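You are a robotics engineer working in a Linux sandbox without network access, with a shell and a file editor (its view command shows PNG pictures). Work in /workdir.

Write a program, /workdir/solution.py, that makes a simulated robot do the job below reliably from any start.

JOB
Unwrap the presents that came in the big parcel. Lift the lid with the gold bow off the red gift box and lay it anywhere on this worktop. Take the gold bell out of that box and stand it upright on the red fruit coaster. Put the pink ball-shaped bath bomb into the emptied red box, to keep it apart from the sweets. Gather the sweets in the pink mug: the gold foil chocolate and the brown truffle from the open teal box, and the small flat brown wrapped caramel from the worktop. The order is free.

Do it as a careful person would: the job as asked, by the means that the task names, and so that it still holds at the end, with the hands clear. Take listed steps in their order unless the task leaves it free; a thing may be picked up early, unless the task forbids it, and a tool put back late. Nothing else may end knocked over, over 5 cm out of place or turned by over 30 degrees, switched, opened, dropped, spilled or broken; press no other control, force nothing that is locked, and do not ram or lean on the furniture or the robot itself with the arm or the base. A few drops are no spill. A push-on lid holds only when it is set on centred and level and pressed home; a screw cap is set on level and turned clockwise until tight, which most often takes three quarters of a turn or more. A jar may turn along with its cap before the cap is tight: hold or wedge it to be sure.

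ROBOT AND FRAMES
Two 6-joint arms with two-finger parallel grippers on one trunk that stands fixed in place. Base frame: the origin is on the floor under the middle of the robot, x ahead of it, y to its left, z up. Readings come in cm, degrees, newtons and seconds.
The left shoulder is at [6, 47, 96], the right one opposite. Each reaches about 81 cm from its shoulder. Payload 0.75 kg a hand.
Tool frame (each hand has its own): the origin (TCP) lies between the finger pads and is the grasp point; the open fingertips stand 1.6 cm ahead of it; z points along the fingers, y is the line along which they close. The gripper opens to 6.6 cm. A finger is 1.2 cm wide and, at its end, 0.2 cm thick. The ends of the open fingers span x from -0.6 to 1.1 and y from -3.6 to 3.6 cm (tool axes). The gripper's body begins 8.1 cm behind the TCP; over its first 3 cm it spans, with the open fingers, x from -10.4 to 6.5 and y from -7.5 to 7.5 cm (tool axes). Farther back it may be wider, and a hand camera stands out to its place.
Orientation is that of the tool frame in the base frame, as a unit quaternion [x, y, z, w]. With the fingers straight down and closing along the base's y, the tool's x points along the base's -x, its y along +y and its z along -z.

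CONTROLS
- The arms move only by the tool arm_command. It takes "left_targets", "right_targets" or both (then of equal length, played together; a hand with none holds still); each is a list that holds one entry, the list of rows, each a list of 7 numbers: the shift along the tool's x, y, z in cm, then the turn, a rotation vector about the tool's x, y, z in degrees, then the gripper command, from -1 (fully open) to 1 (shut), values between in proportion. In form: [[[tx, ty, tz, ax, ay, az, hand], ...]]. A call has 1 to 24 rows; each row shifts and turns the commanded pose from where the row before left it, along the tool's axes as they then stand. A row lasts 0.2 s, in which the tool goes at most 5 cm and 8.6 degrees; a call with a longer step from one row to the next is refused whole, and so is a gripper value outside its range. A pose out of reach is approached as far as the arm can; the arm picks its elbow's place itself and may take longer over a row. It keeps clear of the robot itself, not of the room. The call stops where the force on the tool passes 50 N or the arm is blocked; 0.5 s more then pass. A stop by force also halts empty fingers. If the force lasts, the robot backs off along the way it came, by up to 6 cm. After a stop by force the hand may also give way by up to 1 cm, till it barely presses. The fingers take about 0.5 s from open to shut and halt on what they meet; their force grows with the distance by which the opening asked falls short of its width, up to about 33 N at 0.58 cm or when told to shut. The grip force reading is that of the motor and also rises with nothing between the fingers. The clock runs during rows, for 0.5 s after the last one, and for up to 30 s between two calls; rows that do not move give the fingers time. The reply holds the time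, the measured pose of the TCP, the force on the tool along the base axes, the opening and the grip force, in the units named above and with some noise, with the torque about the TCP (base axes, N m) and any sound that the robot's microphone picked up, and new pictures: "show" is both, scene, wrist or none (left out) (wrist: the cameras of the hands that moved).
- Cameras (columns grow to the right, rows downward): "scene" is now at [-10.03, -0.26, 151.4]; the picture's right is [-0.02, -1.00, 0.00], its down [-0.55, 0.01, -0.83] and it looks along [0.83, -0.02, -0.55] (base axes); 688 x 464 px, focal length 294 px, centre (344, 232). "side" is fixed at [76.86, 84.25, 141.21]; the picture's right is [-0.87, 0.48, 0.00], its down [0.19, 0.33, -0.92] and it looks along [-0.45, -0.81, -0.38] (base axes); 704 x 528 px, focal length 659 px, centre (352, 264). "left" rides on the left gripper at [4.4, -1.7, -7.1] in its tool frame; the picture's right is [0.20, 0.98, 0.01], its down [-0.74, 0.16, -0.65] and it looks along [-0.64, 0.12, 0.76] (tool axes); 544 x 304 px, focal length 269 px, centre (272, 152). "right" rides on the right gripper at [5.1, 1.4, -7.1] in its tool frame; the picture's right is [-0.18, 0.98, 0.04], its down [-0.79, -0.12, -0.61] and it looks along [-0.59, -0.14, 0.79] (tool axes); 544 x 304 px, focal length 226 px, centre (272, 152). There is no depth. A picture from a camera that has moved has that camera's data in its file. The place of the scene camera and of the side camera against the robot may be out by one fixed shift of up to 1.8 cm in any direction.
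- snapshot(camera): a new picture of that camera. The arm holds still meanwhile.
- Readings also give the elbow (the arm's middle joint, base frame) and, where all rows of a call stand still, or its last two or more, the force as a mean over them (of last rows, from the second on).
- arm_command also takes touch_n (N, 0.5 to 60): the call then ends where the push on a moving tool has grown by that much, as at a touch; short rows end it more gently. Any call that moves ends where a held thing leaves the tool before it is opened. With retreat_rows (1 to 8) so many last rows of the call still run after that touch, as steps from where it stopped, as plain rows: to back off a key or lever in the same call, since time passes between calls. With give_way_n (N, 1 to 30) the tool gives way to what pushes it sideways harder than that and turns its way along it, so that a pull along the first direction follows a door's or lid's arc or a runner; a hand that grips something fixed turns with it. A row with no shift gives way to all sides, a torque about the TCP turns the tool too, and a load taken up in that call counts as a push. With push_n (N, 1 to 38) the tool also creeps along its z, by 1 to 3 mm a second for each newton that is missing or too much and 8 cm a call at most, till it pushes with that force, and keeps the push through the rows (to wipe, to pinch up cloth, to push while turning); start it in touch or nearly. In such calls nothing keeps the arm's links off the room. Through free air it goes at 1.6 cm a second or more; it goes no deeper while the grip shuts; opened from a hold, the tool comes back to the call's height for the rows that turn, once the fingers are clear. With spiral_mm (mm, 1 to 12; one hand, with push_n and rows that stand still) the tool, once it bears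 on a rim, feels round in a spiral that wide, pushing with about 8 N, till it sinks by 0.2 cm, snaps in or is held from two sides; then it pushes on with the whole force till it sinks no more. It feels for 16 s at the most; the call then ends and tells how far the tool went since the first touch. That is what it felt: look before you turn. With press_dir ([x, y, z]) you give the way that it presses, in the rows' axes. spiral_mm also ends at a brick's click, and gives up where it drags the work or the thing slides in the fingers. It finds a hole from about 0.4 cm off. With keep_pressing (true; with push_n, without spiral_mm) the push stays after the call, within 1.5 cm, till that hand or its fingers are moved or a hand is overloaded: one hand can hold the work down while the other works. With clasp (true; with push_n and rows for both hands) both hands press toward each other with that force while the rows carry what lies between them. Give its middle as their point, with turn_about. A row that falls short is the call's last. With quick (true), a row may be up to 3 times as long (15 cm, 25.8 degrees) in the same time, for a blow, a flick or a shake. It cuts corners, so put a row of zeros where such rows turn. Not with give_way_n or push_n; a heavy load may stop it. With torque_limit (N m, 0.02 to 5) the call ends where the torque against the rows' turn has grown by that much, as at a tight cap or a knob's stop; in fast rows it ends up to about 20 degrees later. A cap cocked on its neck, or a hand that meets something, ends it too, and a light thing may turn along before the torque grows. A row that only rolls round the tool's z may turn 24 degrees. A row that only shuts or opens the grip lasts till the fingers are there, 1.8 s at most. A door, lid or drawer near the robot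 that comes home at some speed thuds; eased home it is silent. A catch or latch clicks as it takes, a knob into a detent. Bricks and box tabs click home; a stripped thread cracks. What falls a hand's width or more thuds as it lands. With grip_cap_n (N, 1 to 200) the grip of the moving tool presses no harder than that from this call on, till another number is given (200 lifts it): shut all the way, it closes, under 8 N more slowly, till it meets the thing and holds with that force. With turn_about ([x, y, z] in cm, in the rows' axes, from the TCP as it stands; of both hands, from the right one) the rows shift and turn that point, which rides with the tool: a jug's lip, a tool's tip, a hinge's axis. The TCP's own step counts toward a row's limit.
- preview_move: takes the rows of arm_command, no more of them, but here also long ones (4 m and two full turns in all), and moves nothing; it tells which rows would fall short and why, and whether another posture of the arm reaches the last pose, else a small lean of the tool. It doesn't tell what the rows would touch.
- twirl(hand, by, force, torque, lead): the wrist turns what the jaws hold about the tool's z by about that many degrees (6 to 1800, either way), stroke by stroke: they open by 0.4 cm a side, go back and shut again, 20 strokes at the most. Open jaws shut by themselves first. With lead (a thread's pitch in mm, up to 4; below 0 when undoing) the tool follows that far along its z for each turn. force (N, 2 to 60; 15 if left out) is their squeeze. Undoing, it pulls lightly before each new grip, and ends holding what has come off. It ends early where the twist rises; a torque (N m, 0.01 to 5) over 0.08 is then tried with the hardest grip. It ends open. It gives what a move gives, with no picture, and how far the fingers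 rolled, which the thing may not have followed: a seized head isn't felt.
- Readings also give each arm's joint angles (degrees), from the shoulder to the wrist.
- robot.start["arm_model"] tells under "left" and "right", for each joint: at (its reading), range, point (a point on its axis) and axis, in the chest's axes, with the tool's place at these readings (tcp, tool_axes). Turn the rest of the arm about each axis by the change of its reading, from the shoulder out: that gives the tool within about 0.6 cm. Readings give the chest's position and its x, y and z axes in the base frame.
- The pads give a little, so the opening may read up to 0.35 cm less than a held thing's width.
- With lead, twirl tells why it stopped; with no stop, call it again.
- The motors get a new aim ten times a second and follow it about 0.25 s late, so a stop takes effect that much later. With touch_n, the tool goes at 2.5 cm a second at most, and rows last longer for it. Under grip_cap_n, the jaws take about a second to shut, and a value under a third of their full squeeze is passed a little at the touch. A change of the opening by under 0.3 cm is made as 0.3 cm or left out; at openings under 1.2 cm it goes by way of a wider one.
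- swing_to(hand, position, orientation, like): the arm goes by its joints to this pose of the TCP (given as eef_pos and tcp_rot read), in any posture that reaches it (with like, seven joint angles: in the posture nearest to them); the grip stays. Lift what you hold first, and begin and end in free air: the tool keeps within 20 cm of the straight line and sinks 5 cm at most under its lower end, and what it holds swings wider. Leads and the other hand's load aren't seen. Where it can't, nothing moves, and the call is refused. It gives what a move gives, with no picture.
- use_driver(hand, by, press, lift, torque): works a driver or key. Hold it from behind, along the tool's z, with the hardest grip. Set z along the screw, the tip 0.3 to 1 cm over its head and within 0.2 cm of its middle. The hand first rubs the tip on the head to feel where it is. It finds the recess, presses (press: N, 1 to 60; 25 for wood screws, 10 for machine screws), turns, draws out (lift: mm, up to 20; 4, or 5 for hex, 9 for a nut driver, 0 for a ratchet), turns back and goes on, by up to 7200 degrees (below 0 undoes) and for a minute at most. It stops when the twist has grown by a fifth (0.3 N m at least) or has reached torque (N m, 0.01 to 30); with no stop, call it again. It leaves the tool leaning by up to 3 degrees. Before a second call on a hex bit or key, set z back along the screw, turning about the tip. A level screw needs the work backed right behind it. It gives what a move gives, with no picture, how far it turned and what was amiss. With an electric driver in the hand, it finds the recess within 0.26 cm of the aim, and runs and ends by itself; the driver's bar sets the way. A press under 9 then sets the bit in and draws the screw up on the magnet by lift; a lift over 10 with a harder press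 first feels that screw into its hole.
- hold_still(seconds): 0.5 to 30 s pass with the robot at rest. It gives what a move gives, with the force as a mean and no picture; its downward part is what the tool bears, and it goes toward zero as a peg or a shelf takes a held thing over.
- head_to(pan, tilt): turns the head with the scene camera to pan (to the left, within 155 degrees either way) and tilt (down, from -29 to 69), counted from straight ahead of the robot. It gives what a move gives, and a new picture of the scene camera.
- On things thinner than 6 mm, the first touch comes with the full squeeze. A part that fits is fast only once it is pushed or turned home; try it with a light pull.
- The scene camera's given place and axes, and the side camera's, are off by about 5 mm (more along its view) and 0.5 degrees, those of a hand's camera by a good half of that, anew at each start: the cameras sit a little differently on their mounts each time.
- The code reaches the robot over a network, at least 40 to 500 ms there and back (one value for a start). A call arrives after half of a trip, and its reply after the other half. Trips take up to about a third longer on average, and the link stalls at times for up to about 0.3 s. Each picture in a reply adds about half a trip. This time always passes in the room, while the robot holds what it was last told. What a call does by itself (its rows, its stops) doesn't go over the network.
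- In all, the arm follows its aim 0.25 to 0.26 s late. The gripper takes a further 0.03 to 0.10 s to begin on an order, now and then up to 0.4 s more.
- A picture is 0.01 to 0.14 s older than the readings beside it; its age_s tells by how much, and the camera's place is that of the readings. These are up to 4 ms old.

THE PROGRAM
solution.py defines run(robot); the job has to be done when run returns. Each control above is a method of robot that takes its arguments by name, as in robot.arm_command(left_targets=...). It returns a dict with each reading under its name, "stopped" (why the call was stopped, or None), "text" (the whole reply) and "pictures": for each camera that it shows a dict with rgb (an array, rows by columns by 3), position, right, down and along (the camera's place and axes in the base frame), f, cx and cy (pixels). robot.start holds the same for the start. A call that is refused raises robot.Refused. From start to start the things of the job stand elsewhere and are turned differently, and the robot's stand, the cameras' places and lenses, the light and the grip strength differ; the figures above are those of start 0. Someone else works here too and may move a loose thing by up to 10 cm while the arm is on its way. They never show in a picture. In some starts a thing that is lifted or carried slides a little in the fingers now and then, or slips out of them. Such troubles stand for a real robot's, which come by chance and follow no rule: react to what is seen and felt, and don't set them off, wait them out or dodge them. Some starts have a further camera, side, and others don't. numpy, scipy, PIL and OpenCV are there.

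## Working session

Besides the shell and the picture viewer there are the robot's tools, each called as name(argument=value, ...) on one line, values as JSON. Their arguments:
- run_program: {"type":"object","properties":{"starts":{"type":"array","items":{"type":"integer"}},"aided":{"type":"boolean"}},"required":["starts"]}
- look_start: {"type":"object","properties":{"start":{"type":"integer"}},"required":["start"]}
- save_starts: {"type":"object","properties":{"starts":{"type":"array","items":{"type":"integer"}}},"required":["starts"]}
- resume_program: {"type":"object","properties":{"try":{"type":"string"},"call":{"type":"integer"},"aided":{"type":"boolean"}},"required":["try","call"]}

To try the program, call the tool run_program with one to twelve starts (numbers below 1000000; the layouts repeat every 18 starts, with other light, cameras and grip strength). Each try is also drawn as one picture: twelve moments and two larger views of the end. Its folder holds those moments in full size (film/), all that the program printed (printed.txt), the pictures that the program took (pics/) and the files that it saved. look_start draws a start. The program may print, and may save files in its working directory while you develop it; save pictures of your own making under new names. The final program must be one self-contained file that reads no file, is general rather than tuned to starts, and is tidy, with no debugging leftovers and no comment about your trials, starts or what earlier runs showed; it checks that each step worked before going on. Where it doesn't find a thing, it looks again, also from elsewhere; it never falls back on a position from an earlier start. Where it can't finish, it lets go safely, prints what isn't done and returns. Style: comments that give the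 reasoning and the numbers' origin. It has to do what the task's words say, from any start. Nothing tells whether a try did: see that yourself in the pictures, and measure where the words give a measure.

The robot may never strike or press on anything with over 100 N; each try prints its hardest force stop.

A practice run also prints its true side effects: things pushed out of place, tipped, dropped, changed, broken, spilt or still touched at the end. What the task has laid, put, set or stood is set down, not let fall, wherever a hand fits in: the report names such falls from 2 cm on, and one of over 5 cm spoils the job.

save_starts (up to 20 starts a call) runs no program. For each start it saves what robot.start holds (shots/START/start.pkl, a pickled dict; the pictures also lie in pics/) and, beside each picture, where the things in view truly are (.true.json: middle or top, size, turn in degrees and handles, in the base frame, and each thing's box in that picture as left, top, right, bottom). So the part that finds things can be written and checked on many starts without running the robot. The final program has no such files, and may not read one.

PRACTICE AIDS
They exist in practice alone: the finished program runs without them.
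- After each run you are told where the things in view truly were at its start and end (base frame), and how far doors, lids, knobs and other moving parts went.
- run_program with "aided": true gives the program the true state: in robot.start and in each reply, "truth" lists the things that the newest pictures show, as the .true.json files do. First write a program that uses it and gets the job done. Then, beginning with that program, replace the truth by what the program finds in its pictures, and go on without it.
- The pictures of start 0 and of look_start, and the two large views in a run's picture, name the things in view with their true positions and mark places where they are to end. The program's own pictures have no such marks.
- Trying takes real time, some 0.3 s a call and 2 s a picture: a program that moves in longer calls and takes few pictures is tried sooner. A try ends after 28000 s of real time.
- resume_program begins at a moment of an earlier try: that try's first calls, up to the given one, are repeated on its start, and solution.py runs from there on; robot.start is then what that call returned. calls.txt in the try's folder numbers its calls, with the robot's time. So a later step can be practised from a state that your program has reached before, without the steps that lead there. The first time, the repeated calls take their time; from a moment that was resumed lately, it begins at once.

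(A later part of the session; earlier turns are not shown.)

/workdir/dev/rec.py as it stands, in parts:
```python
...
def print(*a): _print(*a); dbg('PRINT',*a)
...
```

```bash
cd /workdir && cat src/b_shapes.py src/e_arm.py
```

```text
# ---------------------------------------------------------------------------------------- shapes

def block(xs, ys, zs):
    return np.array(list(itertools.product(xs, ys, zs)), float)


def square(side, low, high):
    return block((-side / 2, side / 2), (-side / 2, side / 2), (low, high))


def lathe(profile, count=28):
    """Corner points of a round body, from (radius, height) pairs."""
    a = np.linspace(0, 2 * np.pi, count, endpoint=False)
    return np.vstack([np.c_[r * np.cos(a), r * np.sin(a), np.full(count, z)] for r, z in profile])


def ball(width, height):
    a = np.linspace(0.1, np.pi - 0.1, 13)
    return lathe(zip(width / 2 * np.sin(a), height / 2 * (1 - np.cos(a))))


class Kind:
    """How a thing looks: convex parts about its foot, and the colour class that fills them."""

    def __init__(self, parts, colour, period=0, size_spread=0.005, hollow=None, marks=(), extras=(), wall=0.0):
        self.parts, self.colour, self.size_spread = parts, colour, size_spread
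        self.period = period  # the turn after which it looks the same; 0 for a round thing
        self.hollow = hollow  # an opening that shows another colour
        self.marks = marks  # (part, colour, least share): what tells it from things of like colour
        self.extras = list(extras)  # parts to keep clear of that are left out of the outline
        self.wall = wall  # a vessel's wall thickness
        self.ragged = colour == "mottled"  # its outline is known only roughly
        points = np.vstack(parts)
        self.low, self.high = points.min(0), points.max(0)
        self.middle = (self.low + self.high) / 2
        self.small = self.high[1] < 3.5  # it fits into the boxes


# The goods' sizes, as measured. Each thing's own scale is estimated as well, within size_spread.
BOX_SIDE, BOX_HEIGHT, TEAL_SIDE, TEAL_HEIGHT, BOX_FLOOR = 13.05, 9.75, 10.0, 6.25, 0.4
LID_SIDE, LID_HEIGHT, LID_SEAT, BOW_SKEW = 13.8, 2.4, 7.6, 6.5
MUG_RADIUS, MUG_HEIGHT, MUG_FLOOR = 3.92, 9.6, 1.0
COASTER_HEIGHT = 0.4
LID = square(LID_SIDE, 0, LID_HEIGHT)
BOW = block((-4.2, 4.2), (-0.9, 0.9), (LID_HEIGHT, LID_HEIGHT + 1.8))
KNOT = square(5, LID_HEIGHT, LID_HEIGHT + 0.6)
MUG_HANDLE = block((MUG_RADIUS, 7.7), (-0.7, 0.7), (2.0, 8.5))
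BELL_SKIRT = lathe([(3.1, 0), (3.1, 0.2), (2.15, 1.6)])
BELL_DOME = lathe([(2.15, 1.6), (1.65, 3.9), (0.8, 4.85)])
BELL_STEM = lathe([(0.36, 4.8), (0.36, 6.0), (0.46, 6.7)], 12)
BELL_KNOB = lathe([(0.46, 6.7), (0.6, 7.35), (0.24, 8.3)], 12)
KINDS = {
    "gift": Kind([square(BOX_SIDE, 0, BOX_HEIGHT), LID + LID_SEAT * UP], "red with gold", 90,
                 marks=[(KNOT + LID_SEAT * UP, "gold", 0.25)], extras=[BOW + LID_SEAT * UP]),
    "red box": Kind([square(BOX_SIDE, 0, BOX_HEIGHT)], "red", 90, wall=0.3),
    "lid": Kind([LID], "red with gold", 90, marks=[(KNOT, "gold", 0.25)], extras=[BOW]),
    "teal box": Kind([square(TEAL_SIDE, 0, TEAL_HEIGHT)], "teal", 90, wall=0.3),
    "mug": Kind([lathe([(3.1, 0), (3.6, 0.35), (3.85, 1.2), (MUG_RADIUS, MUG_HEIGHT)])], "pink",
                hollow=lathe([(MUG_RADIUS + 0.05, MUG_HEIGHT)]), extras=[MUG_HANDLE], wall=0.45),
    "coaster": Kind([np.vstack([lathe([(1.3, 0), (1.3, COASTER_HEIGHT)], 12) + corner
                                for corner in square(6.7, 0, 0)[::2]])], "colourful", 90,
                    marks=[(square(8.8, 0, 0.4), "red", 0.3), (square(5.8, 0, 0.4), "green or blue", 0.08)]),
    "bath bomb": Kind([ball(6.1, 5.8)], "pale", size_spread=0.05, marks=[(ball(5, 5.5), "rosy", 0.3)]),
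    "bell": Kind([BELL_SKIRT, BELL_DOME, BELL_STEM, BELL_KNOB], "brass or wood"),
    "truffle": Kind([ball(3.1, 2.2)], "cocoa", size_spread=0.02, marks=[(ball(2.5, 2.2), "dull", 0.6)]),
    "foil chocolate": Kind([ball(2.35, 1.8)], "foil", size_spread=0.02),
    "caramel": Kind([np.vstack([block((-4.7, 4.7), (-0.7, 0.7), (0.7,)),
                                block((-2.0, 2.0), (-1.35, 1.35), (0.3, 1.1)),
                                block((-1.7, 1.7), (-0.6, 0.6), (0, 1.8))])], "mottled", 180,
                    marks=[(block((-4, 4), (-1, 1), (0.9,)), *mark) for mark in (("dull", 0.8), ("brownish", 0.3))]),
}
# Inside a box, glossy things mirror its colour (of the bell only the knob stands out), and its floor glares.
BOXED_KINDS = {"bell": Kind([BELL_KNOB], "brass or wood"),
               "truffle": Kind(KINDS["truffle"].parts, "cocoa on teal"),
               "bath bomb": Kind(KINDS["bath bomb"].parts, "pale on red")}


def placed(points, state, worktop):
    """A thing's points in the base frame; state: x, y, foot over worktop, yaw, width and height scale."""
    a = np.radians(state[3])
    c, s = np.cos(a) * state[4], np.sin(a) * state[4]
    return points @ np.array([[c, s, 0], [-s, c, 0], [0, 0, state[5]]]) + [state[0], state[1], state[2] + worktop]


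# Sections of a finger in the tool frame, measured in pictures: z, x from and to, and how far its
# inner and outer faces lie outside half the gap.
FINGER = np.array([[1.45, -0.04, 0.97, 0.0, 0.1], [-2.0, -1.18, 1.6, 0.28, 1.67], [-3.4, -1.9, 1.85, 0.45, 2.4],
                   [-5.3, -2.7, 2.9, 0.7, 2.8], [-6.4, -2.0, 2.2, 0.85, 2.85], [-8.1, -2.0, 2.0, 0.9, 2.85]])
# The rest of the hand: the fingers' rail, the motor, and the large bracket on the side of -x.
HAND_BLOCKS = [block((-2.1, 2.1), (-7.6, 7.6), (-10.6, -8.1)), block((-3.8, 3.0), (-3.0, 3.0), (-22.0, -10.6)),
               block((-12.0, -3.8), (-2.4, 2.4), (-15.5, -9.8))]


def finger_slice(i, gap, sign):
    return np.vstack([block((x0, x1), sign * (gap / 2 + np.array([y0, y1])), (z,))
                      for z, x0, x1, y0, y1 in FINGER[i:i + 2]])


def hand_parts(gap):
    return [finger_slice(i, gap, sign) for sign in (-1, 1) for i in range(len(FINGER) - 1)] + HAND_BLOCKS


def hand_spheres(gap, lens):
    """Points along the hand's edges, each with the radius that has to stay free around it."""
    spheres = [[*(lens + [0.3, 0, -0.5]), 1.9]]
    for z in np.linspace(FINGER[0, 0], -7.5, 12):
        x0, x1, _, y = (np.interp(z, FINGER[::-1, 0], column[::-1]) for column in FINGER.T[1:])
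        spheres += [[x, sign * (gap / 2 + y), z, 0] for x in (x0, x1) for sign in (-1, 1)]
    for part in HAND_BLOCKS:
        xs, ys, zs = (np.linspace(a, b, int((b - a) / step) + 2)
                      for a, b, step in zip(part.min(0), part.max(0), (3, 2.5, 7)))
        spheres += [[*point, 0.3] for point in block(xs, ys, zs) if point[2] == zs[-1] or abs(point[1]) == ys[-1]]
    return np.array(spheres)


# ------------------------------------------------------------------------------------------ arms

class Failed(Exception):
    """A step did not work; the text says why."""


class Hopeless(Failed):
    """As things stand, trying again would not help."""


class Load:
    """A thing in the fingers: its foot, axes and shape in the tool frame."""

    def __init__(self, name, state, worktop, p, tool):
        kind = KINDS[name]
        self.name, self.state = name, state
        self.foot = (placed(np.zeros(3), state, worktop) - p) @ tool
        self.middle = (placed(kind.middle, state, worktop) - p) @ tool
        self.axes = tool.T @ turn(UP, state[3])
        self.parts = [(placed(part, state, worktop) - p) @ tool for part in kind.parts + kind.extras]
        points = np.vstack(self.parts)
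        if len(points) < 30:
            points = np.unique(((points[:, None] + points) / 2).reshape(-1, 3).round(2), axis=0)
        # Farthest-point sampling keeps the extremes, which are what can collide.
        chosen = [length(points - self.middle).argmax()]
        for _ in range(39):
            chosen.append(length(points[:, None] - points[chosen]).min(1).argmax())
        self.points = points[chosen]


class Arm:
    """One arm, moved in true joint angles, that is, readings corrected by the calibration."""

    # Friction holds each joint this far behind its command (a little under the measured half band).
    FRICTION = np.array([0.12, 0.8, 0.4, 0.12, 0.15, 0.12])

    def __init__(self, robot, side, belief):
        self.robot, self.side, self.belief = robot, side, belief
        self.read(robot.start)
        self.adopt_reading()
        self.opening, self.load = FULL_GAP, None
        self.lens = (np.array(robot.start["pictures"][side]["position"]) - self.read_p) @ self.read_axes
        self.gaze = np.array([0.5, 0, 1.0]) - self.lens  # from the lens to between the fingertips
        self.gaze /= length(self.gaze)

    def read(self, reply):
        self.read_p = np.array(reply[self.side + "_eef_pos"], float)
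        self.read_axes = Rotation.from_quat(reply[self.side + "_tcp_rot"]).as_matrix()
        self.motors = inverse(self.side, self.read_p, self.read_axes)
        self.gap = reply[self.side + "_finger_gap"]

    def adopt_reading(self):
        """Rows are relative to the robot's last command, so that command is tracked here."""
        self.aim = self.read_p, self.read_axes
        self.wanted = self.motors.copy()
        self.trim, self.way = np.zeros(6), np.zeros(6)

    def error(self, q):
        return joint_error(self.side, q, self.belief[self.side])

    @property
    def joints(self):
        return self.motors + self.error(self.motors)

    @property
    def pose(self):
        return forward(self.side, self.joints)[:2]

    def slack(self, q):
        """Degrees left to the nearest joint bound; below 0 the posture is out of reach."""
        motors = q - self.belief[self.side][:6]
        out = UPPER_ARM * np.sin(np.radians(q[..., 1] + CRANK)) + FOREARM * np.sin(np.radians(q[..., 1] + q[..., 2]))
        # The wrist also keeps 14 cm off the waist's axis, near which the waist would have to whirl.
        return np.minimum(np.minimum(motors - JOINT_LOW, JOINT_HIGH - motors).min(-1), 2 * (out - 14))

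    def bounded(self, q):
        """The nearest postures that the joints can take; on the way they may pass their bounds a little."""
        offsets = self.belief[self.side][:6]
        return np.clip(q, JOINT_LOW - 2.5 + offsets, JOINT_HIGH + 2.5 + offsets)

    def send(self, rows, **options):
        grip = float(np.clip(1 - 2 * self.opening / FULL_GAP, -1, 1))
        rows = [[*map(float, row), grip] for row in rows]
        for first in range(0, len(rows), 24):
            try:
                reply = self.robot.arm_command(**{self.side + "_targets": [rows[first:first + 24]]}, **options)
            except self.robot.Refused as refusal:
                self.adopt_reading()
                raise Failed(str(refusal)) from refusal
            self.read(reply)
            if reply["stopped"] or "out of reach" in reply["text"]:
                self.adopt_reading()
                raise Failed(reply["stopped"] or "the arm fell short")

    def follow(self, path, pace=3.5, rest=1):
        """Go through the postures of path, at most pace cm a row, easing in and out."""
        path = np.atleast_2d(path)
        path = np.vstack([self.motors, path - self.error(path - self.error(path))])
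        path = np.clip(path, JOINT_LOW - 2.5, JOINT_HIGH + 2.5)
        # Rows needed for each leg; a degree at the three big joints moves the tool up to 1.2 cm.
        steps = np.diff(path, axis=0)
        p = forward(self.side, path)[0]
        need = np.max([length(np.diff(p, axis=0)) / pace, length(steps[:, :3]) / (2.2 * pace),
                       np.abs(steps[:, 3:]).max(1) / min(6.0, 3 * pace)], axis=0)
        marks = np.r_[0, np.cumsum(need + 1e-6)]
        count = int(np.ceil(marks[-1])) + (2 if marks[-1] > 1 else 0)
        speeds = np.minimum(1, np.minimum(np.arange(count) + 1, count - np.arange(count)) / 3)
        rows, before = [], self.motors
        for t in np.cumsum(speeds) / speeds.sum() * marks[-1]:
            q = np.array([np.interp(t, marks, column) for column in path.T])
            moved = np.abs(q - before) > 0.08
            self.way = np.where(moved, np.sign(q - before), self.way)
            before = np.where(moved, q, before)
            rows += self.rows_to(*forward(self.side, q + self.lead(q))[:2])
        self.wanted = path[-1]
        self.send(rows + [np.zeros(6)] * rest)

    def lead(self, q):
        """How far beyond q the command has to lie. The shoulder's sag and friction grow with reach."""
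        out = length((forward(self.side, q)[0] - SHOULDER[self.side])[:2]) - 30
        return self.trim + self.way * self.FRICTION + out * (0.012 * self.way[1] - 0.025) * np.eye(6)[1]

    def rows_to(self, p, axes):
        """Rows from the last command to this pose, within the 5 cm and 8.6 degrees of a row."""
        start, frame = self.aim
        spin = rotation_vector(frame.T @ axes)
        count = int(max(length(p - start) / 4.8, length(spin) / 8.3)) + 1
        self.aim = p, axes
        return [np.r_[(frame @ rotation(spin * i / count)).T @ (p - start), spin] / count for i in range(count)]

    def miss(self):
        """From where the tool is to where it was sent."""
        return forward(self.side, self.wanted)[0] - self.read_p

    def learn(self, share=0.8):
        """In free air, what a joint falls short by is sag, to be added to later commands."""
        self.trim = np.clip(self.trim + share * np.clip(self.wanted - self.motors, -1.5, 1.5), -3, 3)

    def posture(self, p, axes):
        """Joint angles for a pose; beyond reach the fingers tilt away from the shoulder as far as needed."""
        out = p - SHOULDER[self.side]
        cosine = (out @ out + HAND ** 2 - WRIST_REACH ** 2) / (2 * HAND * length(out))
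        excess = np.degrees(np.arccos(axes[:, 2] @ out / length(out)) - np.arccos(np.clip(cosine, -1, 1)))
        hinge = np.cross(axes[:, 2], out)
        return inverse(self.side, p, turn(hinge / length(hinge), max(excess, 0)) @ axes)

    def line(self, p, axes=None, pace=1.5):
        """Move the tool along a straight line."""
        start, frame = self.pose
        spin = np.zeros(3) if axes is None else rotation_vector(frame.T @ axes)
        shares = np.linspace(0, 1, int(length(p - start)) + 2)[1:]
        self.follow([self.posture(start + t * (p - start), frame @ rotation(t * spin)) for t in shares], pace)

    def approach(self, p, axes, back, short=0.0):
        """Come from the side of back to so far short of p, each leg mending the last one's miss.

        False if the tool is held up: it stays behind, and does not come on when asked once more.
        """
        for left in (9.5, 8.0, 6.0, 4.5, 3.2, 2.0, 1.1, 0.4, 0.0):
            if left == short or short < left < (self.pose[0] - p) @ back - 0.5:
                self.line(p + left * back, axes)
                behind = -self.miss() @ back
                if behind > 0.7:
                    self.learn(0.7 / behind)
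                    self.line(p + left * back, axes)
                    if -self.miss() @ back > behind - 0.2:
                        self.learn(-0.7 / behind)
                        return False
                self.learn()
        return True

    def touch_down(self, p, axes, beyond):
        """Sink toward p and up to so far beyond. At a touch the soft arm stays behind its command."""
        least = np.inf
        for height in np.arange(self.pose[0][2] - p[2] - 0.3, -beyond, -0.3):
            self.line(p + height * UP, axes)
            least = min(least, -self.miss()[2])
            if -self.miss()[2] > max(least, -0.1) + 0.45:
                return True
        return False

    def open_to(self, gap):
        self.opening = min(gap, FULL_GAP)
        for _ in range(3):
            self.send([np.zeros(6)] * 2)
            if abs(self.gap - self.opening) < 0.35:
                return

    def shut(self, force):
        """Close with that force until the fingers have come to rest."""
        self.opening = 0.0
        for _ in range(6):
            before = self.gap
            self.send([np.zeros(6)] * 2, grip_cap_n=force)
            if abs(self.gap - before) < 0.05:
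                return
```

```bash
cd /workdir && grep -n "SWEETS" runs/025_start112/out.txt runs/020_start*/out.txt | cut -c1-120; cat dev/mugs.py; cat dev/rec.py
```

```text
runs/025_start112/out.txt:56:200 view59 SWEETS [13.45  3.79]
runs/020_start108/out.txt:28: 66 view23 SWEETS [4.5 0. ]
runs/020_start108/out.txt:48:105 view33 SWEETS [12.09  4.68]
runs/020_start108/out.txt:68:144 view43 SWEETS [23.06  3.48]
runs/020_start109/out.txt:28: 66 view23 SWEETS [9.66 0.  ]
runs/020_start109/out.txt:48:104 view33 SWEETS [13.64  3.44]
runs/020_start109/out.txt:68:143 view43 SWEETS [15.25  0.55]
runs/020_start110/out.txt:28: 65 view23 SWEETS [8.71 0.  ]
runs/020_start110/out.txt:48:102 view33 SWEETS [10.34  2.75]
runs/020_start110/out.txt:68:142 view43 SWEETS [27.33  0.  ]
runs/020_start111/out.txt:28: 66 view23 SWEETS [7.94 0.97]
runs/020_start111/out.txt:48:103 view33 SWEETS [16.51  6.15]
runs/020_start111/out.txt:68:142 view43 SWEETS [29.17  1.64]
runs/020_start112/out.txt:28: 67 view23 SWEETS [11.78  0.01]
runs/020_start112/out.txt:48:104 view33 SWEETS [15.55  4.66]
runs/020_start112/out.txt:84:174 view50 SWEETS [17.07  4.68]
runs/020_start113/out.txt:28: 72 view23 SWEETS [7.46 0.02]
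runs/020_start113/out.txt:56:128 view38 SWEETS [11.61  4.83]
runs/020_start114/out.txt:28: 66 view23 SWEETS [4.35 0.  ]
runs/020_start114/out.txt:48:103 view33 SWEETS [6.62 3.17]
runs/020_start114/out.txt:68:143 view43 SWEETS [21.2   2.53]
runs/020_start115/out.txt:29: 68 view24 SWEETS [7.05 0.  ]
runs/020_start115/out.txt:49:107 view34 SWEETS [15.13  4.34]
runs/020_start115/out.txt:69:149 view44 SWEETS [28.6   4.78]
runs/020_start118/out.txt:28: 64 view23 SWEETS [7.58 0.  ]
runs/020_start118/out.txt:48:101 view33 SWEETS [14.37  4.37]
runs/020_start118/out.txt:83:168 view49 SWEETS [20.43  5.32]
runs/020_start121/out.txt:28: 66 view23 SWEETS [7.12 0.  ]
runs/020_start121/out.txt:48:103 view33 SWEETS [10.35  3.1 ]
runs/020_start121/out.txt:83:168 view49 SWEETS [28.47  0.86]
runs/020_start122/out.txt:28: 65 view23 SWEETS [4.37 0.  ]
runs/020_start122/out.txt:48:103 view33 SWEETS [8.13 3.06]
runs/020_start122/out.txt:68:144 view43 SWEETS [16.36  3.3 ]
runs/020_start124/out.txt:29: 67 view24 SWEETS [4.37 0.  ]
runs/020_start124/out.txt:49:105 view34 SWEETS [11.41  4.44]
runs/020_start124/out.txt:87:175 view51 SWEETS [29.01  3.56]
# the looks into the mug after each sweet, and the last look at bell and bomb; mugs.py run-globs
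import sys; sys.path.insert(0,'/workdir/dev')
from load import *
src(globals()); rows=[]
for r in sorted(sum([glob.glob('/workdir/runs/'+a) for a in sys.argv[1:]],[])):
    V=views(r); row=[]
    for d in [d for d in V if d['tag']=='inmug'][-4:]:
        W,v=restore(globals(),d); p=W.at('mug',3*UP); uv=v.project(p); k=120/(10*v.f/v.depth(p))
        row.append(cv2.warpAffine(v.rgb[...,::-1],np.array([[k,0,60-k*uv[0]],[0,k,60-k*uv[1]]]),(120,120),flags=cv2.INTER_CUBIC))
    im=np.hstack((row+[np.zeros((120,120,3),np.uint8)]*4)[:4]); cv2.putText(im,r.split('start')[1],(2,14),0,.5,(0,255,0),2); rows.append(im)
rows+=[rows[0]*0]*(-len(rows)%3)
cv2.imwrite('/tmp/m.png',np.vstack([np.hstack(rows[i:i+3]) for i in range(0,len(rows),3)]))


# ---- development only: recorder
import pickle as _pk, time as _t, traceback as _tb, copy as _cp
np.set_printoptions(precision=2,suppress=True,linewidth=220)
_out=open('out.txt','w'); _vf=open('views.pkl','wb'); _D=dict(n=0,T={},calls=0,clock=0,F=0)
def dbg(*a): _out.write(f"{_D['calls']:3} "+' '.join(f'{x:.2f}' if isinstance(x,float) else str(x) for x in a)+'\n'); _out.flush()
_print=print
def print(*a): _print(*a); dbg('PRINT',*a)
_NAMES={'fruit coaster':'coaster','chocolate truffle':'truffle','wrapped caramel':'caramel','bell ornament':'bell','box lid':'lid','bath bomb':'bath bomb','foil chocolate':'foil chocolate'}
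class _Robot:
    def __init__(s,r):
        s.r=r; s.start=dict(r.start); s.Refused=r.Refused
        if 'STATE' in globals(): s.start['pictures']={c:dict(position=[0,0,0]) for c in('left','right')}
    def __getattr__(s,n):
        def f(**k):
            r=getattr(s.r,n)(**k); _D['calls']+=1; _D['clock']=r.get('clock',_D['clock']); _D['last']=r
            if r.get('pictures'):
                _D['T']={}
                for t in r.get('truth') or []:
                    if 'size' not in t: continue
                    nm=_NAMES.get(t['name']); c=np.array(t['centre'])
                    if t['name']=='gift box': nm='teal box' if t['size'][0]<11.5 else 'red box'
                    if t['name']=='mug' and t['size'][0]<11.9: nm='mug'; c=c-turn(UP,t['yaw'])@[1.9,0,0]
                    if nm: _D['T'][nm]=np.r_[c[:2],t['foot_top_z'][0],t['yaw'],t['tilt']]
            if r.get('stopped'): dbg('STOPPED',r['stopped'])
            for l in r['text'].split('\n'):
                if 'sound' in l or 'heard' in l: dbg('SOUND',l)
            return r
        return f
def _draw(W,v,seen,k=2):
    im=cv2.resize(v.rgb[...,::-1],None,fx=k,fy=k,interpolation=cv2.INTER_CUBIC)
    for n in W.standing:
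        for p in W.parts(n):
            if v.depth(p).min()>1: cv2.polylines(im,[(((v.polygon(p)+.5)*k-.5)*16).astype(np.int32)],True,(0,255,0) if n in seen else (0,200,255),1,shift=4)
    cs,_=cv2.findContours((~v.clear).astype(np.uint8),cv2.RETR_LIST,cv2.CHAIN_APPROX_SIMPLE); cv2.drawContours(im,[c*k for c in cs],-1,(255,0,0),1)
    return im if v.camera=='scene' else im[::-1,::-1]
def _wrap(cls,name):
    def deco(f):
        o=getattr(cls,name); setattr(cls,name,lambda *a,**k: f(o,*a,**k))
    return deco
def _save(W,v,tag):
    _pk.dump(dict(n=_D['n'],tag=tag,view={k:getattr(v,k) for k in('camera','f','rgb','shape','centre','given')},postures={s:(q,g,l and l.__dict__) for s,(q,g,l) in v.postures.items()},belief=W.belief.__dict__,standing=W.standing,casts=W.casts,T=v.T,lens={s:a.lens for s,a in W.arms.items()},heights=W.clutter.heights.astype(np.uint8),free=W.clutter.free),_vf); _vf.flush()
@_wrap(View,'__init__')
def _(o,v,*a): o(v,*a); v.T=dict(_D['T'])
@_wrap(World,'measure')
def _(o,W,v,n,*a):
    r=o(W,v,n,*a); _D.setdefault('chi',{}).setdefault(n,[]).append(int(min(r[0],999)) if r[1] else '-'); return r
@_wrap(World,'update')
def _(o,W,v,sought=(),**k):
    _D['n']+=1; _save(W,v,list(sought)); _D['chi']={}; seen=o(W,v,sought,**k)
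    e=' '.join(f"{n[:4]}{W.at(n)-v.T[n.replace('gift','red box')][:3]}" for n in set(sought) if n in seen and n.replace('gift','red box') in v.T and len(sought)<3)
    if k.get('within')!=4: dbg(f"view{_D['n']}",v.camera[0],('/'.join(n[:4] for n in dict.fromkeys(sought) if n) if len(sought)<3 else 'all')+':',' '.join((n[:4].upper() if n in seen else n[:4])+','.join(map(str,c)) for n,c in _D['chi'].items()),e)
    cv2.imwrite(f"v{_D['n']:02}.jpg",_draw(W,v,seen),[1,80]); return seen
@_wrap(World,'candidates')
def _(o,W,vs,n,*a):
    r=o(W,vs,n,*a); dbg('cand',n,*[x[:4] for x in r]); return r
def _plan(pl):
    q=inverse(pl.arm.side,*pl.pose); W=pl.world
    rm=W.clearances(pl.arm,q[None],pl.gap,pl.load,pl.ignore,pl.vessel)[:,0]; nm=['clutter','top']+list(W.standing-{pl.ignore})
    dbg('PLAN',pl.family.__qualname__.split('.')[0],pl.arm.side,pl.choice.round(1),'cost',pl.cost,'p',pl.pose[0].round(1),'q',q.round().astype(int),' '.join(f'{n}:{x:.1f}' for n,x in zip(nm,rm) if x<2.0))
@_wrap(Job,'choose_grip')
def _(o,J,*a): r=o(J,*a); _plan(r); a[1]=='bath bomb' and dbg('  size',J.world.belief[a[1]][4:]*[6.1,5.8]); return r
@_wrap(Job,'destination')
def _(o,J,e,arm,*a):
    r=o(J,e,arm,*a)
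    if arm.load: _plan(r[0])
    return r
_ff=open('fric.txt','w')
@_wrap(Arm,'follow')
def _(o,a,*x,**k):
    m=a.motors; o(a,*x,**k); _ff.write(' '.join(f'{v:.3f}' for v in np.r_[a.side=='left',bool(a.load),m,a.motors,a.wanted,inverse(a.side,*a.aim),a.way,_D['last'][a.side+'_force']])+'\n'); _ff.flush()
_L=[]
@_wrap(Arm,'line')
def _(o,a,*x,**k): o(a,*x,**k); _L.append('('+','.join(str(int(round(10*m))) for m in a.miss())+')')
def _peek(a,tag):
    if PEEK:
        W=_D['W']; v=W.enter(W.picture(a.side)); _D['n']+=1; _save(W,v,tag); cv2.imwrite(f"v{_D['n']:02}.jpg",_draw(W,v,()),[1,80]); dbg(f"view{_D['n']}",tag)
for _n in('approach','touch_down'):
    @_wrap(Arm,_n)
    def _(o,a,p,*x,_n=_n,**k):
        _L.clear(); r=o(a,p,*x,**k); dbg(' ',_n,r,''.join(_L),'off',a.pose[0]-p); return r
@_wrap(Arm,'shut')
def _(o,a,*x): r=o(a,*x); dbg('  shut',a.gap,_D['last'].get(a.side+'_grasp_force')); _peek(a,'shut'); return r
@_wrap(Job,'let_go')
def _(o,J,a,*x): g=a.gap; _peek(a,'letgo'); o(J,a,*x); dbg('  let go',g,a.gap)
@_wrap(Job,'shed')
def _(o,J,*a):
    _L.clear()
    try: o(J,*a)
    finally: dbg('  shed',a[1],a[0].gap,''.join(_L))
@_wrap(World,'sweets_in_mug')
def _(o,W,v):
    r=o(W,v); _D['n']+=1; _save(W,v,'inmug'); cv2.imwrite(f"v{_D['n']:02}.jpg",_draw(W,v,()),[1,80]); dbg(f"view{_D['n']}",'SWEETS',r); return r
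_route=plan_route
def plan_route(W,a,goal):
    r=np.array(_route(W,a,goal)); rm=W.clearances(a,r,a.gap,a.load)
    if a.load or rm[1:,3:-3].size and rm[1:,3:-3].min()<1.5:
        P,A,_=forward(a.side,r); h=P[:,2]+((A[:,2]@a.load.points.T).min(1) if a.load else 0)-W.worktop; s=np.r_[0,np.cumsum(length(np.diff(P,axis=0)))]
        dbg('  route',bool(a.load),'room',rm[0].min(),rm[1:].min(),'h',*np.interp(np.arange(0,s[-1],5),s,h).round().astype(int))
    return r
@_wrap(World,'__init__')
def _(o,W,*a): o(W,*a); _D['W']=W
import zlib as _z,base64 as _b
def _dump(J,e):
    W=J.world; st=dict(job={k:v for k,v in J.__dict__.items() if k not in('robot','world','arms')},world={k:v for k,v in W.__dict__.items() if k not in('robot','belief','arms','clutter')},belief=W.belief.__dict__,votes=W.clutter.votes.astype(np.float16),arms={s:{k:v for k,v in a.__dict__.items() if k not in('robot','belief','load')} for s,a in W.arms.items()},errand=e.name,calls=_D['calls'])
    open(f"state_{_D['calls']}_{e.name[:4]}.pkl",'wb').write(_z.compress(_pk.dumps(st)))
@_wrap(Job,'carry_out')
def _(o,J,e,*a):
    if _D.get('skip') and e.name!=_D['skip'] or e.name in _D.get('leave',()): return J.done.add(e.name)
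    _D['skip']=None; _dump(J,e); dbg('ERRAND',e.name); return o(J,e,*a)
@_wrap(Job,'take_stock')
def _(o,J):
    if 'STATE' not in globals(): return o(J)
    st=_pk.loads(_z.decompress(_b.b64decode(STATE))); W=J.world; J.__dict__.update(st['job']); W.__dict__.update(st['world']); W.belief.__dict__.update(st['belief']); W.clutter.votes=st['votes'].astype(np.float32); W.remap()
    for s,a in W.arms.items(): a.__dict__.update(st['arms'][s])
    _D['skip']=st['errand']; _D['calls']=st['calls']; _D['n']=30
_run=run
def run(robot):
    t=_t.process_time()
    try: _run(_Robot(robot))
    except Exception: dbg(_tb.format_exc()); _print(_tb.format_exc()[-150:])
    dbg('END clock',_D['clock'],'cpu',_t.process_time()-t,_D['W'].belief['left'],_D['W'].belief['right'])
```

```bash
cd /workdir && python dev/mugs.py '020*' '023*' '024*' '025*' '019*' '018*' && python -c "
import cv2; im=cv2.imread('/tmp/m.png'); print(im.shape)"; cat src/f_plan.py
```

```text
(1200, 1440, 3)


# -------------------------------------------------------------------------------------- planning

class Plan:
    """The best tool pose of a family, found by a random search that narrows down on its best finds.

    family(*parameters) gives positions, axes and a cost; nearness to joint bounds and obstacles is added.
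    """

    WORST = 30.0  # the cost of fingers 3 mm inside a wall, which a light box still gives way to

    def __init__(self, world, arm, family, bounds, gap, load=None, ignore=None, vessel=None, margin=0.0):
        self.world, self.arm, self.family, self.gap = world, arm, family, gap
        self.load, self.ignore, self.vessel, self.margin = load, ignore, vessel, margin
        low, high = np.array(bounds, float).T
        random = np.random.default_rng(0)
        tries = random.uniform(low, high, (400 * len(low), len(low)))
        for spread in (0.08, 0.04, 0.02, 0.01, 0.0):
            costs = self.rate(tries)
            best = tries[np.argsort(costs)[:12]]
            self.choice, self.cost = best[0], costs.min()
            nearby = np.repeat(best, 15, 0) + random.normal(0, spread, (180, len(low))) * (high - low)
            tries = np.vstack([best, np.clip(nearby, low, high)])

    def rate(self, tries):
        p, axes, cost = self.family(*tries.T)
        q = inverse(self.arm.side, p, axes)
        slack = self.arm.slack(q)
        cost = cost + np.where(slack > 0, 2 * np.exp(-np.abs(slack) / 4), 1000 - slack)
        hopeful = cost < self.WORST
        if hopeful.any():
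            rooms = self.world.clearances(self.arm, q[hopeful], self.gap, self.load, self.ignore, self.vessel)
            rooms -= self.margin
            if not self.margin:
                # The clutter map errs on the large side, so it weighs in but forbids no grip.
                cost[hopeful] += 14 / (1 + np.exp(np.minimum(rooms[0], 9) / np.where(rooms[0] > 0, 0.7, 2.5)))
                rooms = rooms[1:]
            tight = 12 * np.exp(-np.maximum(rooms, -1) / 0.33) + np.exp(-np.maximum(rooms, 0) / 1.2)
            cost[hopeful] += tight.sum(0)
        return np.where(hopeful, cost, cost + 500)

    @property
    def pose(self):
        """The chosen pose, for the things' places as they are now believed."""
        p, axes, _ = self.family(*self.choice[:, None])
        return p[0], axes[0]


def plan_route(world, arm, goal):
    """The postures on the way to goal: the joints turn evenly, and the hand rises over what lies between.

    The way is tried at many heights, and the cheapest course through that grid is found step by step.
    A load goes low, where a slip does least harm; an empty hand gives things a wide berth.
    """
    p, axes, _ = forward(arm.side, np.array([arm.joints, goal]))
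    levels = np.sort(np.r_[p[:, 2], world.worktop + np.arange(3, 40, 1.5)])
    first, last = np.searchsorted(levels, p[:, 2])
    q = np.linspace(*([arm.posture(np.r_[p[i, :2], z], axes[i]) for z in levels] for i in (0, 1)), 30)
    q = arm.bounded(q)
    p, axes, _ = forward(arm.side, q)
    lowest = arm.load.points if arm.load else block((0, 1), (-3.4, 3.4), (TIP,))
    height = p[..., 2] + (axes[..., 2, :] @ lowest.T).min(-1) - world.worktop
    rooms = world.clearances(arm, q.reshape(-1, 6), arm.gap, arm.load).reshape(-1, *height.shape)
    # The clutter map errs on the large side, so it must not outweigh a thing that is surely there.
    rooms = np.array([np.maximum(rooms[0], 0), *np.maximum([*rooms[1:], height], -1)])
    # With these weights a load keeps some 3 cm from everything, and an empty hand 5 cm.
    if arm.load:
        rate = 1 + 50 * np.exp(-rooms / 0.7).sum(0) + 0.2 * np.abs(height)
    else:
        rate = 1 + 50 * np.exp(-rooms / 1.0).sum(0) + 0.1 * np.maximum(15 - height, 0)
    across, upward = (length(np.diff(p, axis=i)) + np.abs(np.diff(q, axis=i)).max(-1) / 5 for i in (0, 1))
    climbs = np.cumsum(np.pad(upward * (rate[:, 1:] + rate[:, :-1]), ((0, 0), (1, 0))), 1)
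    strides = np.pad(across * (rate[1:] + rate[:-1]), ((1, 0), (0, 0)))
    totals, origins = np.where(np.arange(len(levels)) == first, 0, np.inf), []
    for stride, climb in zip(strides, climbs):
        options = (totals + stride)[:, None] + np.abs(climb[:, None] - climb)
        totals = options.min(0)
        origins.append(options.argmin(0))
    route = []
    for postures, origin in zip(q[::-1], origins[::-1]):
        route += [postures[round(k)] for k in np.linspace(last, origin[last], abs(last - origin[last]) + 1)]
        last = origin[last]
    return route[::-1]


def tilted(heading, tilt):
    """Turns that swing what points down toward this heading."""
    return turn(UP, heading) @ turn(Y, -tilt) @ turn(UP, -heading)


def plan_look(world, arm, point, distance, slant, away_from):
    """A pose that shows the point at that slant from above, past the fingers and all else that could hide it."""
    gaze = world.picture(arm.side).clearest_gaze() if arm.load else arm.gaze
    out = bearing(point - SHOULDER[arm.side])
    inside = [name for name in world.standing if world.distance(name, point) < 0]
    vessel = any(KINDS[name].wall for name in inside)

    def family(yaw, heading, tilt, far):
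        axes = tilted(out + heading, tilt) @ attitude(out + yaw)
        sight = axes @ gaze
        off_slant = (np.degrees(np.arccos(-sight[:, 2])) - slant) / (10 if vessel else 28)
        cost = 0.2 * (far - distance) + off_slant ** 2 + (yaw / 70) ** 2 + (tilt * heading / 2000) ** 2
        ray = point - np.arange(2, 20, 1.5)[:, None, None] * sight
        for name in world.standing.difference(inside):
            cost += 1.5 * np.clip(3 - world.distance(name, ray).min(0), 0, 5)
        for earlier in away_from:
            cost += 4 * np.exp(-(length(sight - earlier) / 0.3) ** 2)
        return point - axes @ arm.lens - far[:, None] * sight, axes, cost

    bounds = [(-150, 150), (-60, 60), (-25, 60), (distance, 70)]
    return Plan(world, arm, family, bounds, FULL_GAP, arm.load, margin=2.5)


def lid_grips(world, arm, name):
    """Across one of the bow's two stiff loops, which stand 1.8 cm high; the knot is too low for a firm hold."""
    def family(pitch, along, loop, flip):
        axes = attitude(world.belief[name][3] + BOW_SKEW + 180 * np.round(flip), pitch)
        spot = (np.sign(loop) * along)[:, None] * turn(UP, BOW_SKEW)[:, 0] + (KINDS[name].high[2] + 1.1) * UP
        return world.at(name, spot) - axes @ [0.45, 0, 0.9], axes, (pitch / 35) ** 2 + 3 * (along - 2.0) ** 2

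    return [Plan(world, arm, family, [band, (1.8, 2.8), (-1, 1), (0, 1)], 4.6, ignore=name)
            for band in ((-25, 20), (20, 38), (38, 56))]


def bell_grips(world, arm, name):
    """Across the bulge of the wooden handle, 7.3 cm above the bell's lip."""
    def family(yaw, pitch, depth):
        axes = attitude(yaw, pitch)
        pinch = 0.4 * X + depth[:, None] * UP
        cost = (pitch / 40) ** 2 + 2 * (depth - 0.2) ** 2
        return world.at(name, (0, 0, 7.3)) - np.einsum("nij,nj->ni", axes, pinch), axes, cost

    return [Plan(world, arm, family, [(-180, 180), band, (0.2, 0.9)], 3.8, ignore=name, vessel=world.vessel_of(name))
            for band in ((-15, 20), (20, 32), (32, 42), (42, 56))]


def bomb_grips(world, arm, name):
    """About its middle. Its belt can be as wide as the open fingers; on a slant it is narrower."""
    width = 2 * KINDS[name].high[0] * world.belief[name][4]
    slant = np.interp(width, (5.9, 6.6), (0, 38))

    def family(yaw, pitch, lean):
        axes = attitude(yaw, pitch, lean)
        p = world.middle(name) - axes @ [0.45, 0, 0.7]
        tips = p[:, None, 2] + axes[:, 2] @ block((0, 1), (-3.4, 3.4), (TIP,)).T - world.worktop
        cost = (pitch / 35) ** 2 + ((np.abs(lean) - slant) / 4) ** 2 + 30 * np.maximum(0.3 - tips.min(1), 0)
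        return p, axes, cost

    return [Plan(world, arm, family, [(-180, 180), (-30, 50), (-42, 42)], FULL_GAP, ignore=name)]


def sweet_grips(world, arm, name):
    """About its middle, by the very fingertips, since the fingers hardly fit into the box or the mug."""
    vessel = world.vessel_of(name)

    def family(yaw, pitch, lean):
        axes = attitude(yaw, pitch, lean)
        return world.middle(name) - axes @ [0.45, 0, 1.0], axes, (pitch / 25) ** 2 + (lean / 12) ** 2

    gap = 2 * KINDS[name].high[0] + (0.65 if vessel else 2.0)
    return [Plan(world, arm, family, [(-180, 180), (-35, 45), (-25, 25)], gap, ignore=name, vessel=vessel)]


def caramel_grips(world, arm, name):
    """Across it, behind its middle and on a slant, so that it can be fed into the mug end first.

    Its sides are steep only in their lowest 7 mm, so the fingertips' lower corners just meet the worktop.
    """
    def family(pitch, along, flip):
        yaw = world.belief[name][3] + flip
        axes = attitude(yaw, pitch)
        spot = world.at(name) - (np.sign(pitch) * along)[:, None] * turn(UP, yaw)[..., 0]
        spot[:, 2] += 0.5 * np.abs(axes[:, 2, 0]) - 0.1
        return spot - axes @ [0.45, 0, FINGER[0, 0]], axes, (pitch / 45) ** 2 + 2 * (along - 1.3) ** 2

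    return [Plan(world, arm, family, [band, (0, 1.3), (flip, flip)], 4.6, ignore=name)
            for band in ((-42, -25), (-25, -5), (5, 32), (32, 50)) for flip in (0, 180)]


def upright_over(load, spot, yaw, tip=0.0):
    """The tool poses that stand the load there, turned to yaw and tipped a little about the closing line."""
    axes = turn(UP, yaw) @ load.axes.T @ turn(Y, -np.asarray(tip, float))
    return spot - axes @ load.foot, axes


def onto_coaster(world, arm, load, gap):
    """Tipped by a few degrees, which gains reach, the broad bell still rocks upright by itself."""
    def family(yaw, tip, dx, dy):
        spot = world.at("coaster") + np.c_[dx, dy, COASTER_HEIGHT + 3.1 * np.abs(np.radians(tip))]
        return *upright_over(load, spot, yaw, tip), (tip / 4) ** 2 + 3 * (dx ** 2 + dy ** 2)

    return Plan(world, arm, family, [(-180, 180), (-9, 9), (-0.7, 0.7), (-0.7, 0.7)], gap + 2, load, "coaster")


def into_red_box(world, arm, load, gap):
    def family(yaw, pitch, lean, dx, dy, above):
        axes = attitude(yaw, pitch, lean)
        spot = world.at("red box") + np.c_[dx, dy, BOX_FLOOR + length(load.middle - load.foot) + above]
        return spot - axes @ load.middle, axes, (pitch / 25) ** 2 + (lean / 12) ** 2 + 4 * above

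    bounds = [(-180, 180), (-30, 35), (-10, 10), (-2, 2), (-2, 2), (0, 1.2)]
    return Plan(world, arm, family, bounds, FULL_GAP, load, vessel="red box")


def into_mug(world, arm, load, gap):
    """As deep as the fingers fit. The caramel is longer than the mug is wide, so it has to go in steeply."""
    long = load.name == "caramel"

    def family(yaw, pitch, lean, dx, dy, height):
        axes = attitude(yaw, pitch, lean)
        cost = 2.5 * (height - MUG_HEIGHT + 3.5) + 0.5 * (dx ** 2 + dy ** 2)
        if long:
            cost += 60 * np.maximum(0.8 - np.abs(axes[:, 2] @ load.axes[:, 0]), 0)
        return world.at("mug") + np.c_[dx, dy, height] - axes @ load.middle, axes, cost

    bounds = [(-180, 180), (-45, 50), (-45, 45), (-1.5, 1.5), (-1.5, 1.5), (MUG_HEIGHT - 3.5, MUG_HEIGHT + 1)]
    return Plan(world, arm, family, bounds, gap + 0.4, load, vessel="mug")


def onto_worktop(world, arm, load, gap, liking):
    """On a bare spot; liking(spots) is the cost of each."""
    free = world.free_radius(load.name)
    outline = (load.points - load.foot) @ load.axes * [1, 1, 0]

    def family(x, y, yaw):
        spot = np.c_[x, y, np.full(len(x), world.worktop)]
        room = cell_values(free, spot[:, None] + outline @ turn(UP, -yaw)).min(1)
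        room = np.minimum(room, cell_values(free, spot) - KINDS[load.name].high[1])
        cost = liking(spot) + 5 * np.exp(-room / 1.5) + 100 * (room <= 0) - 0.5 * np.cos(np.radians(yaw - load.state[3]))
        return *upright_over(load, spot, yaw), cost

    return Plan(world, arm, family, [(20, 65), (-60, 60), (-180, 180)], min(gap + 2, FULL_GAP), load, load.name)
```

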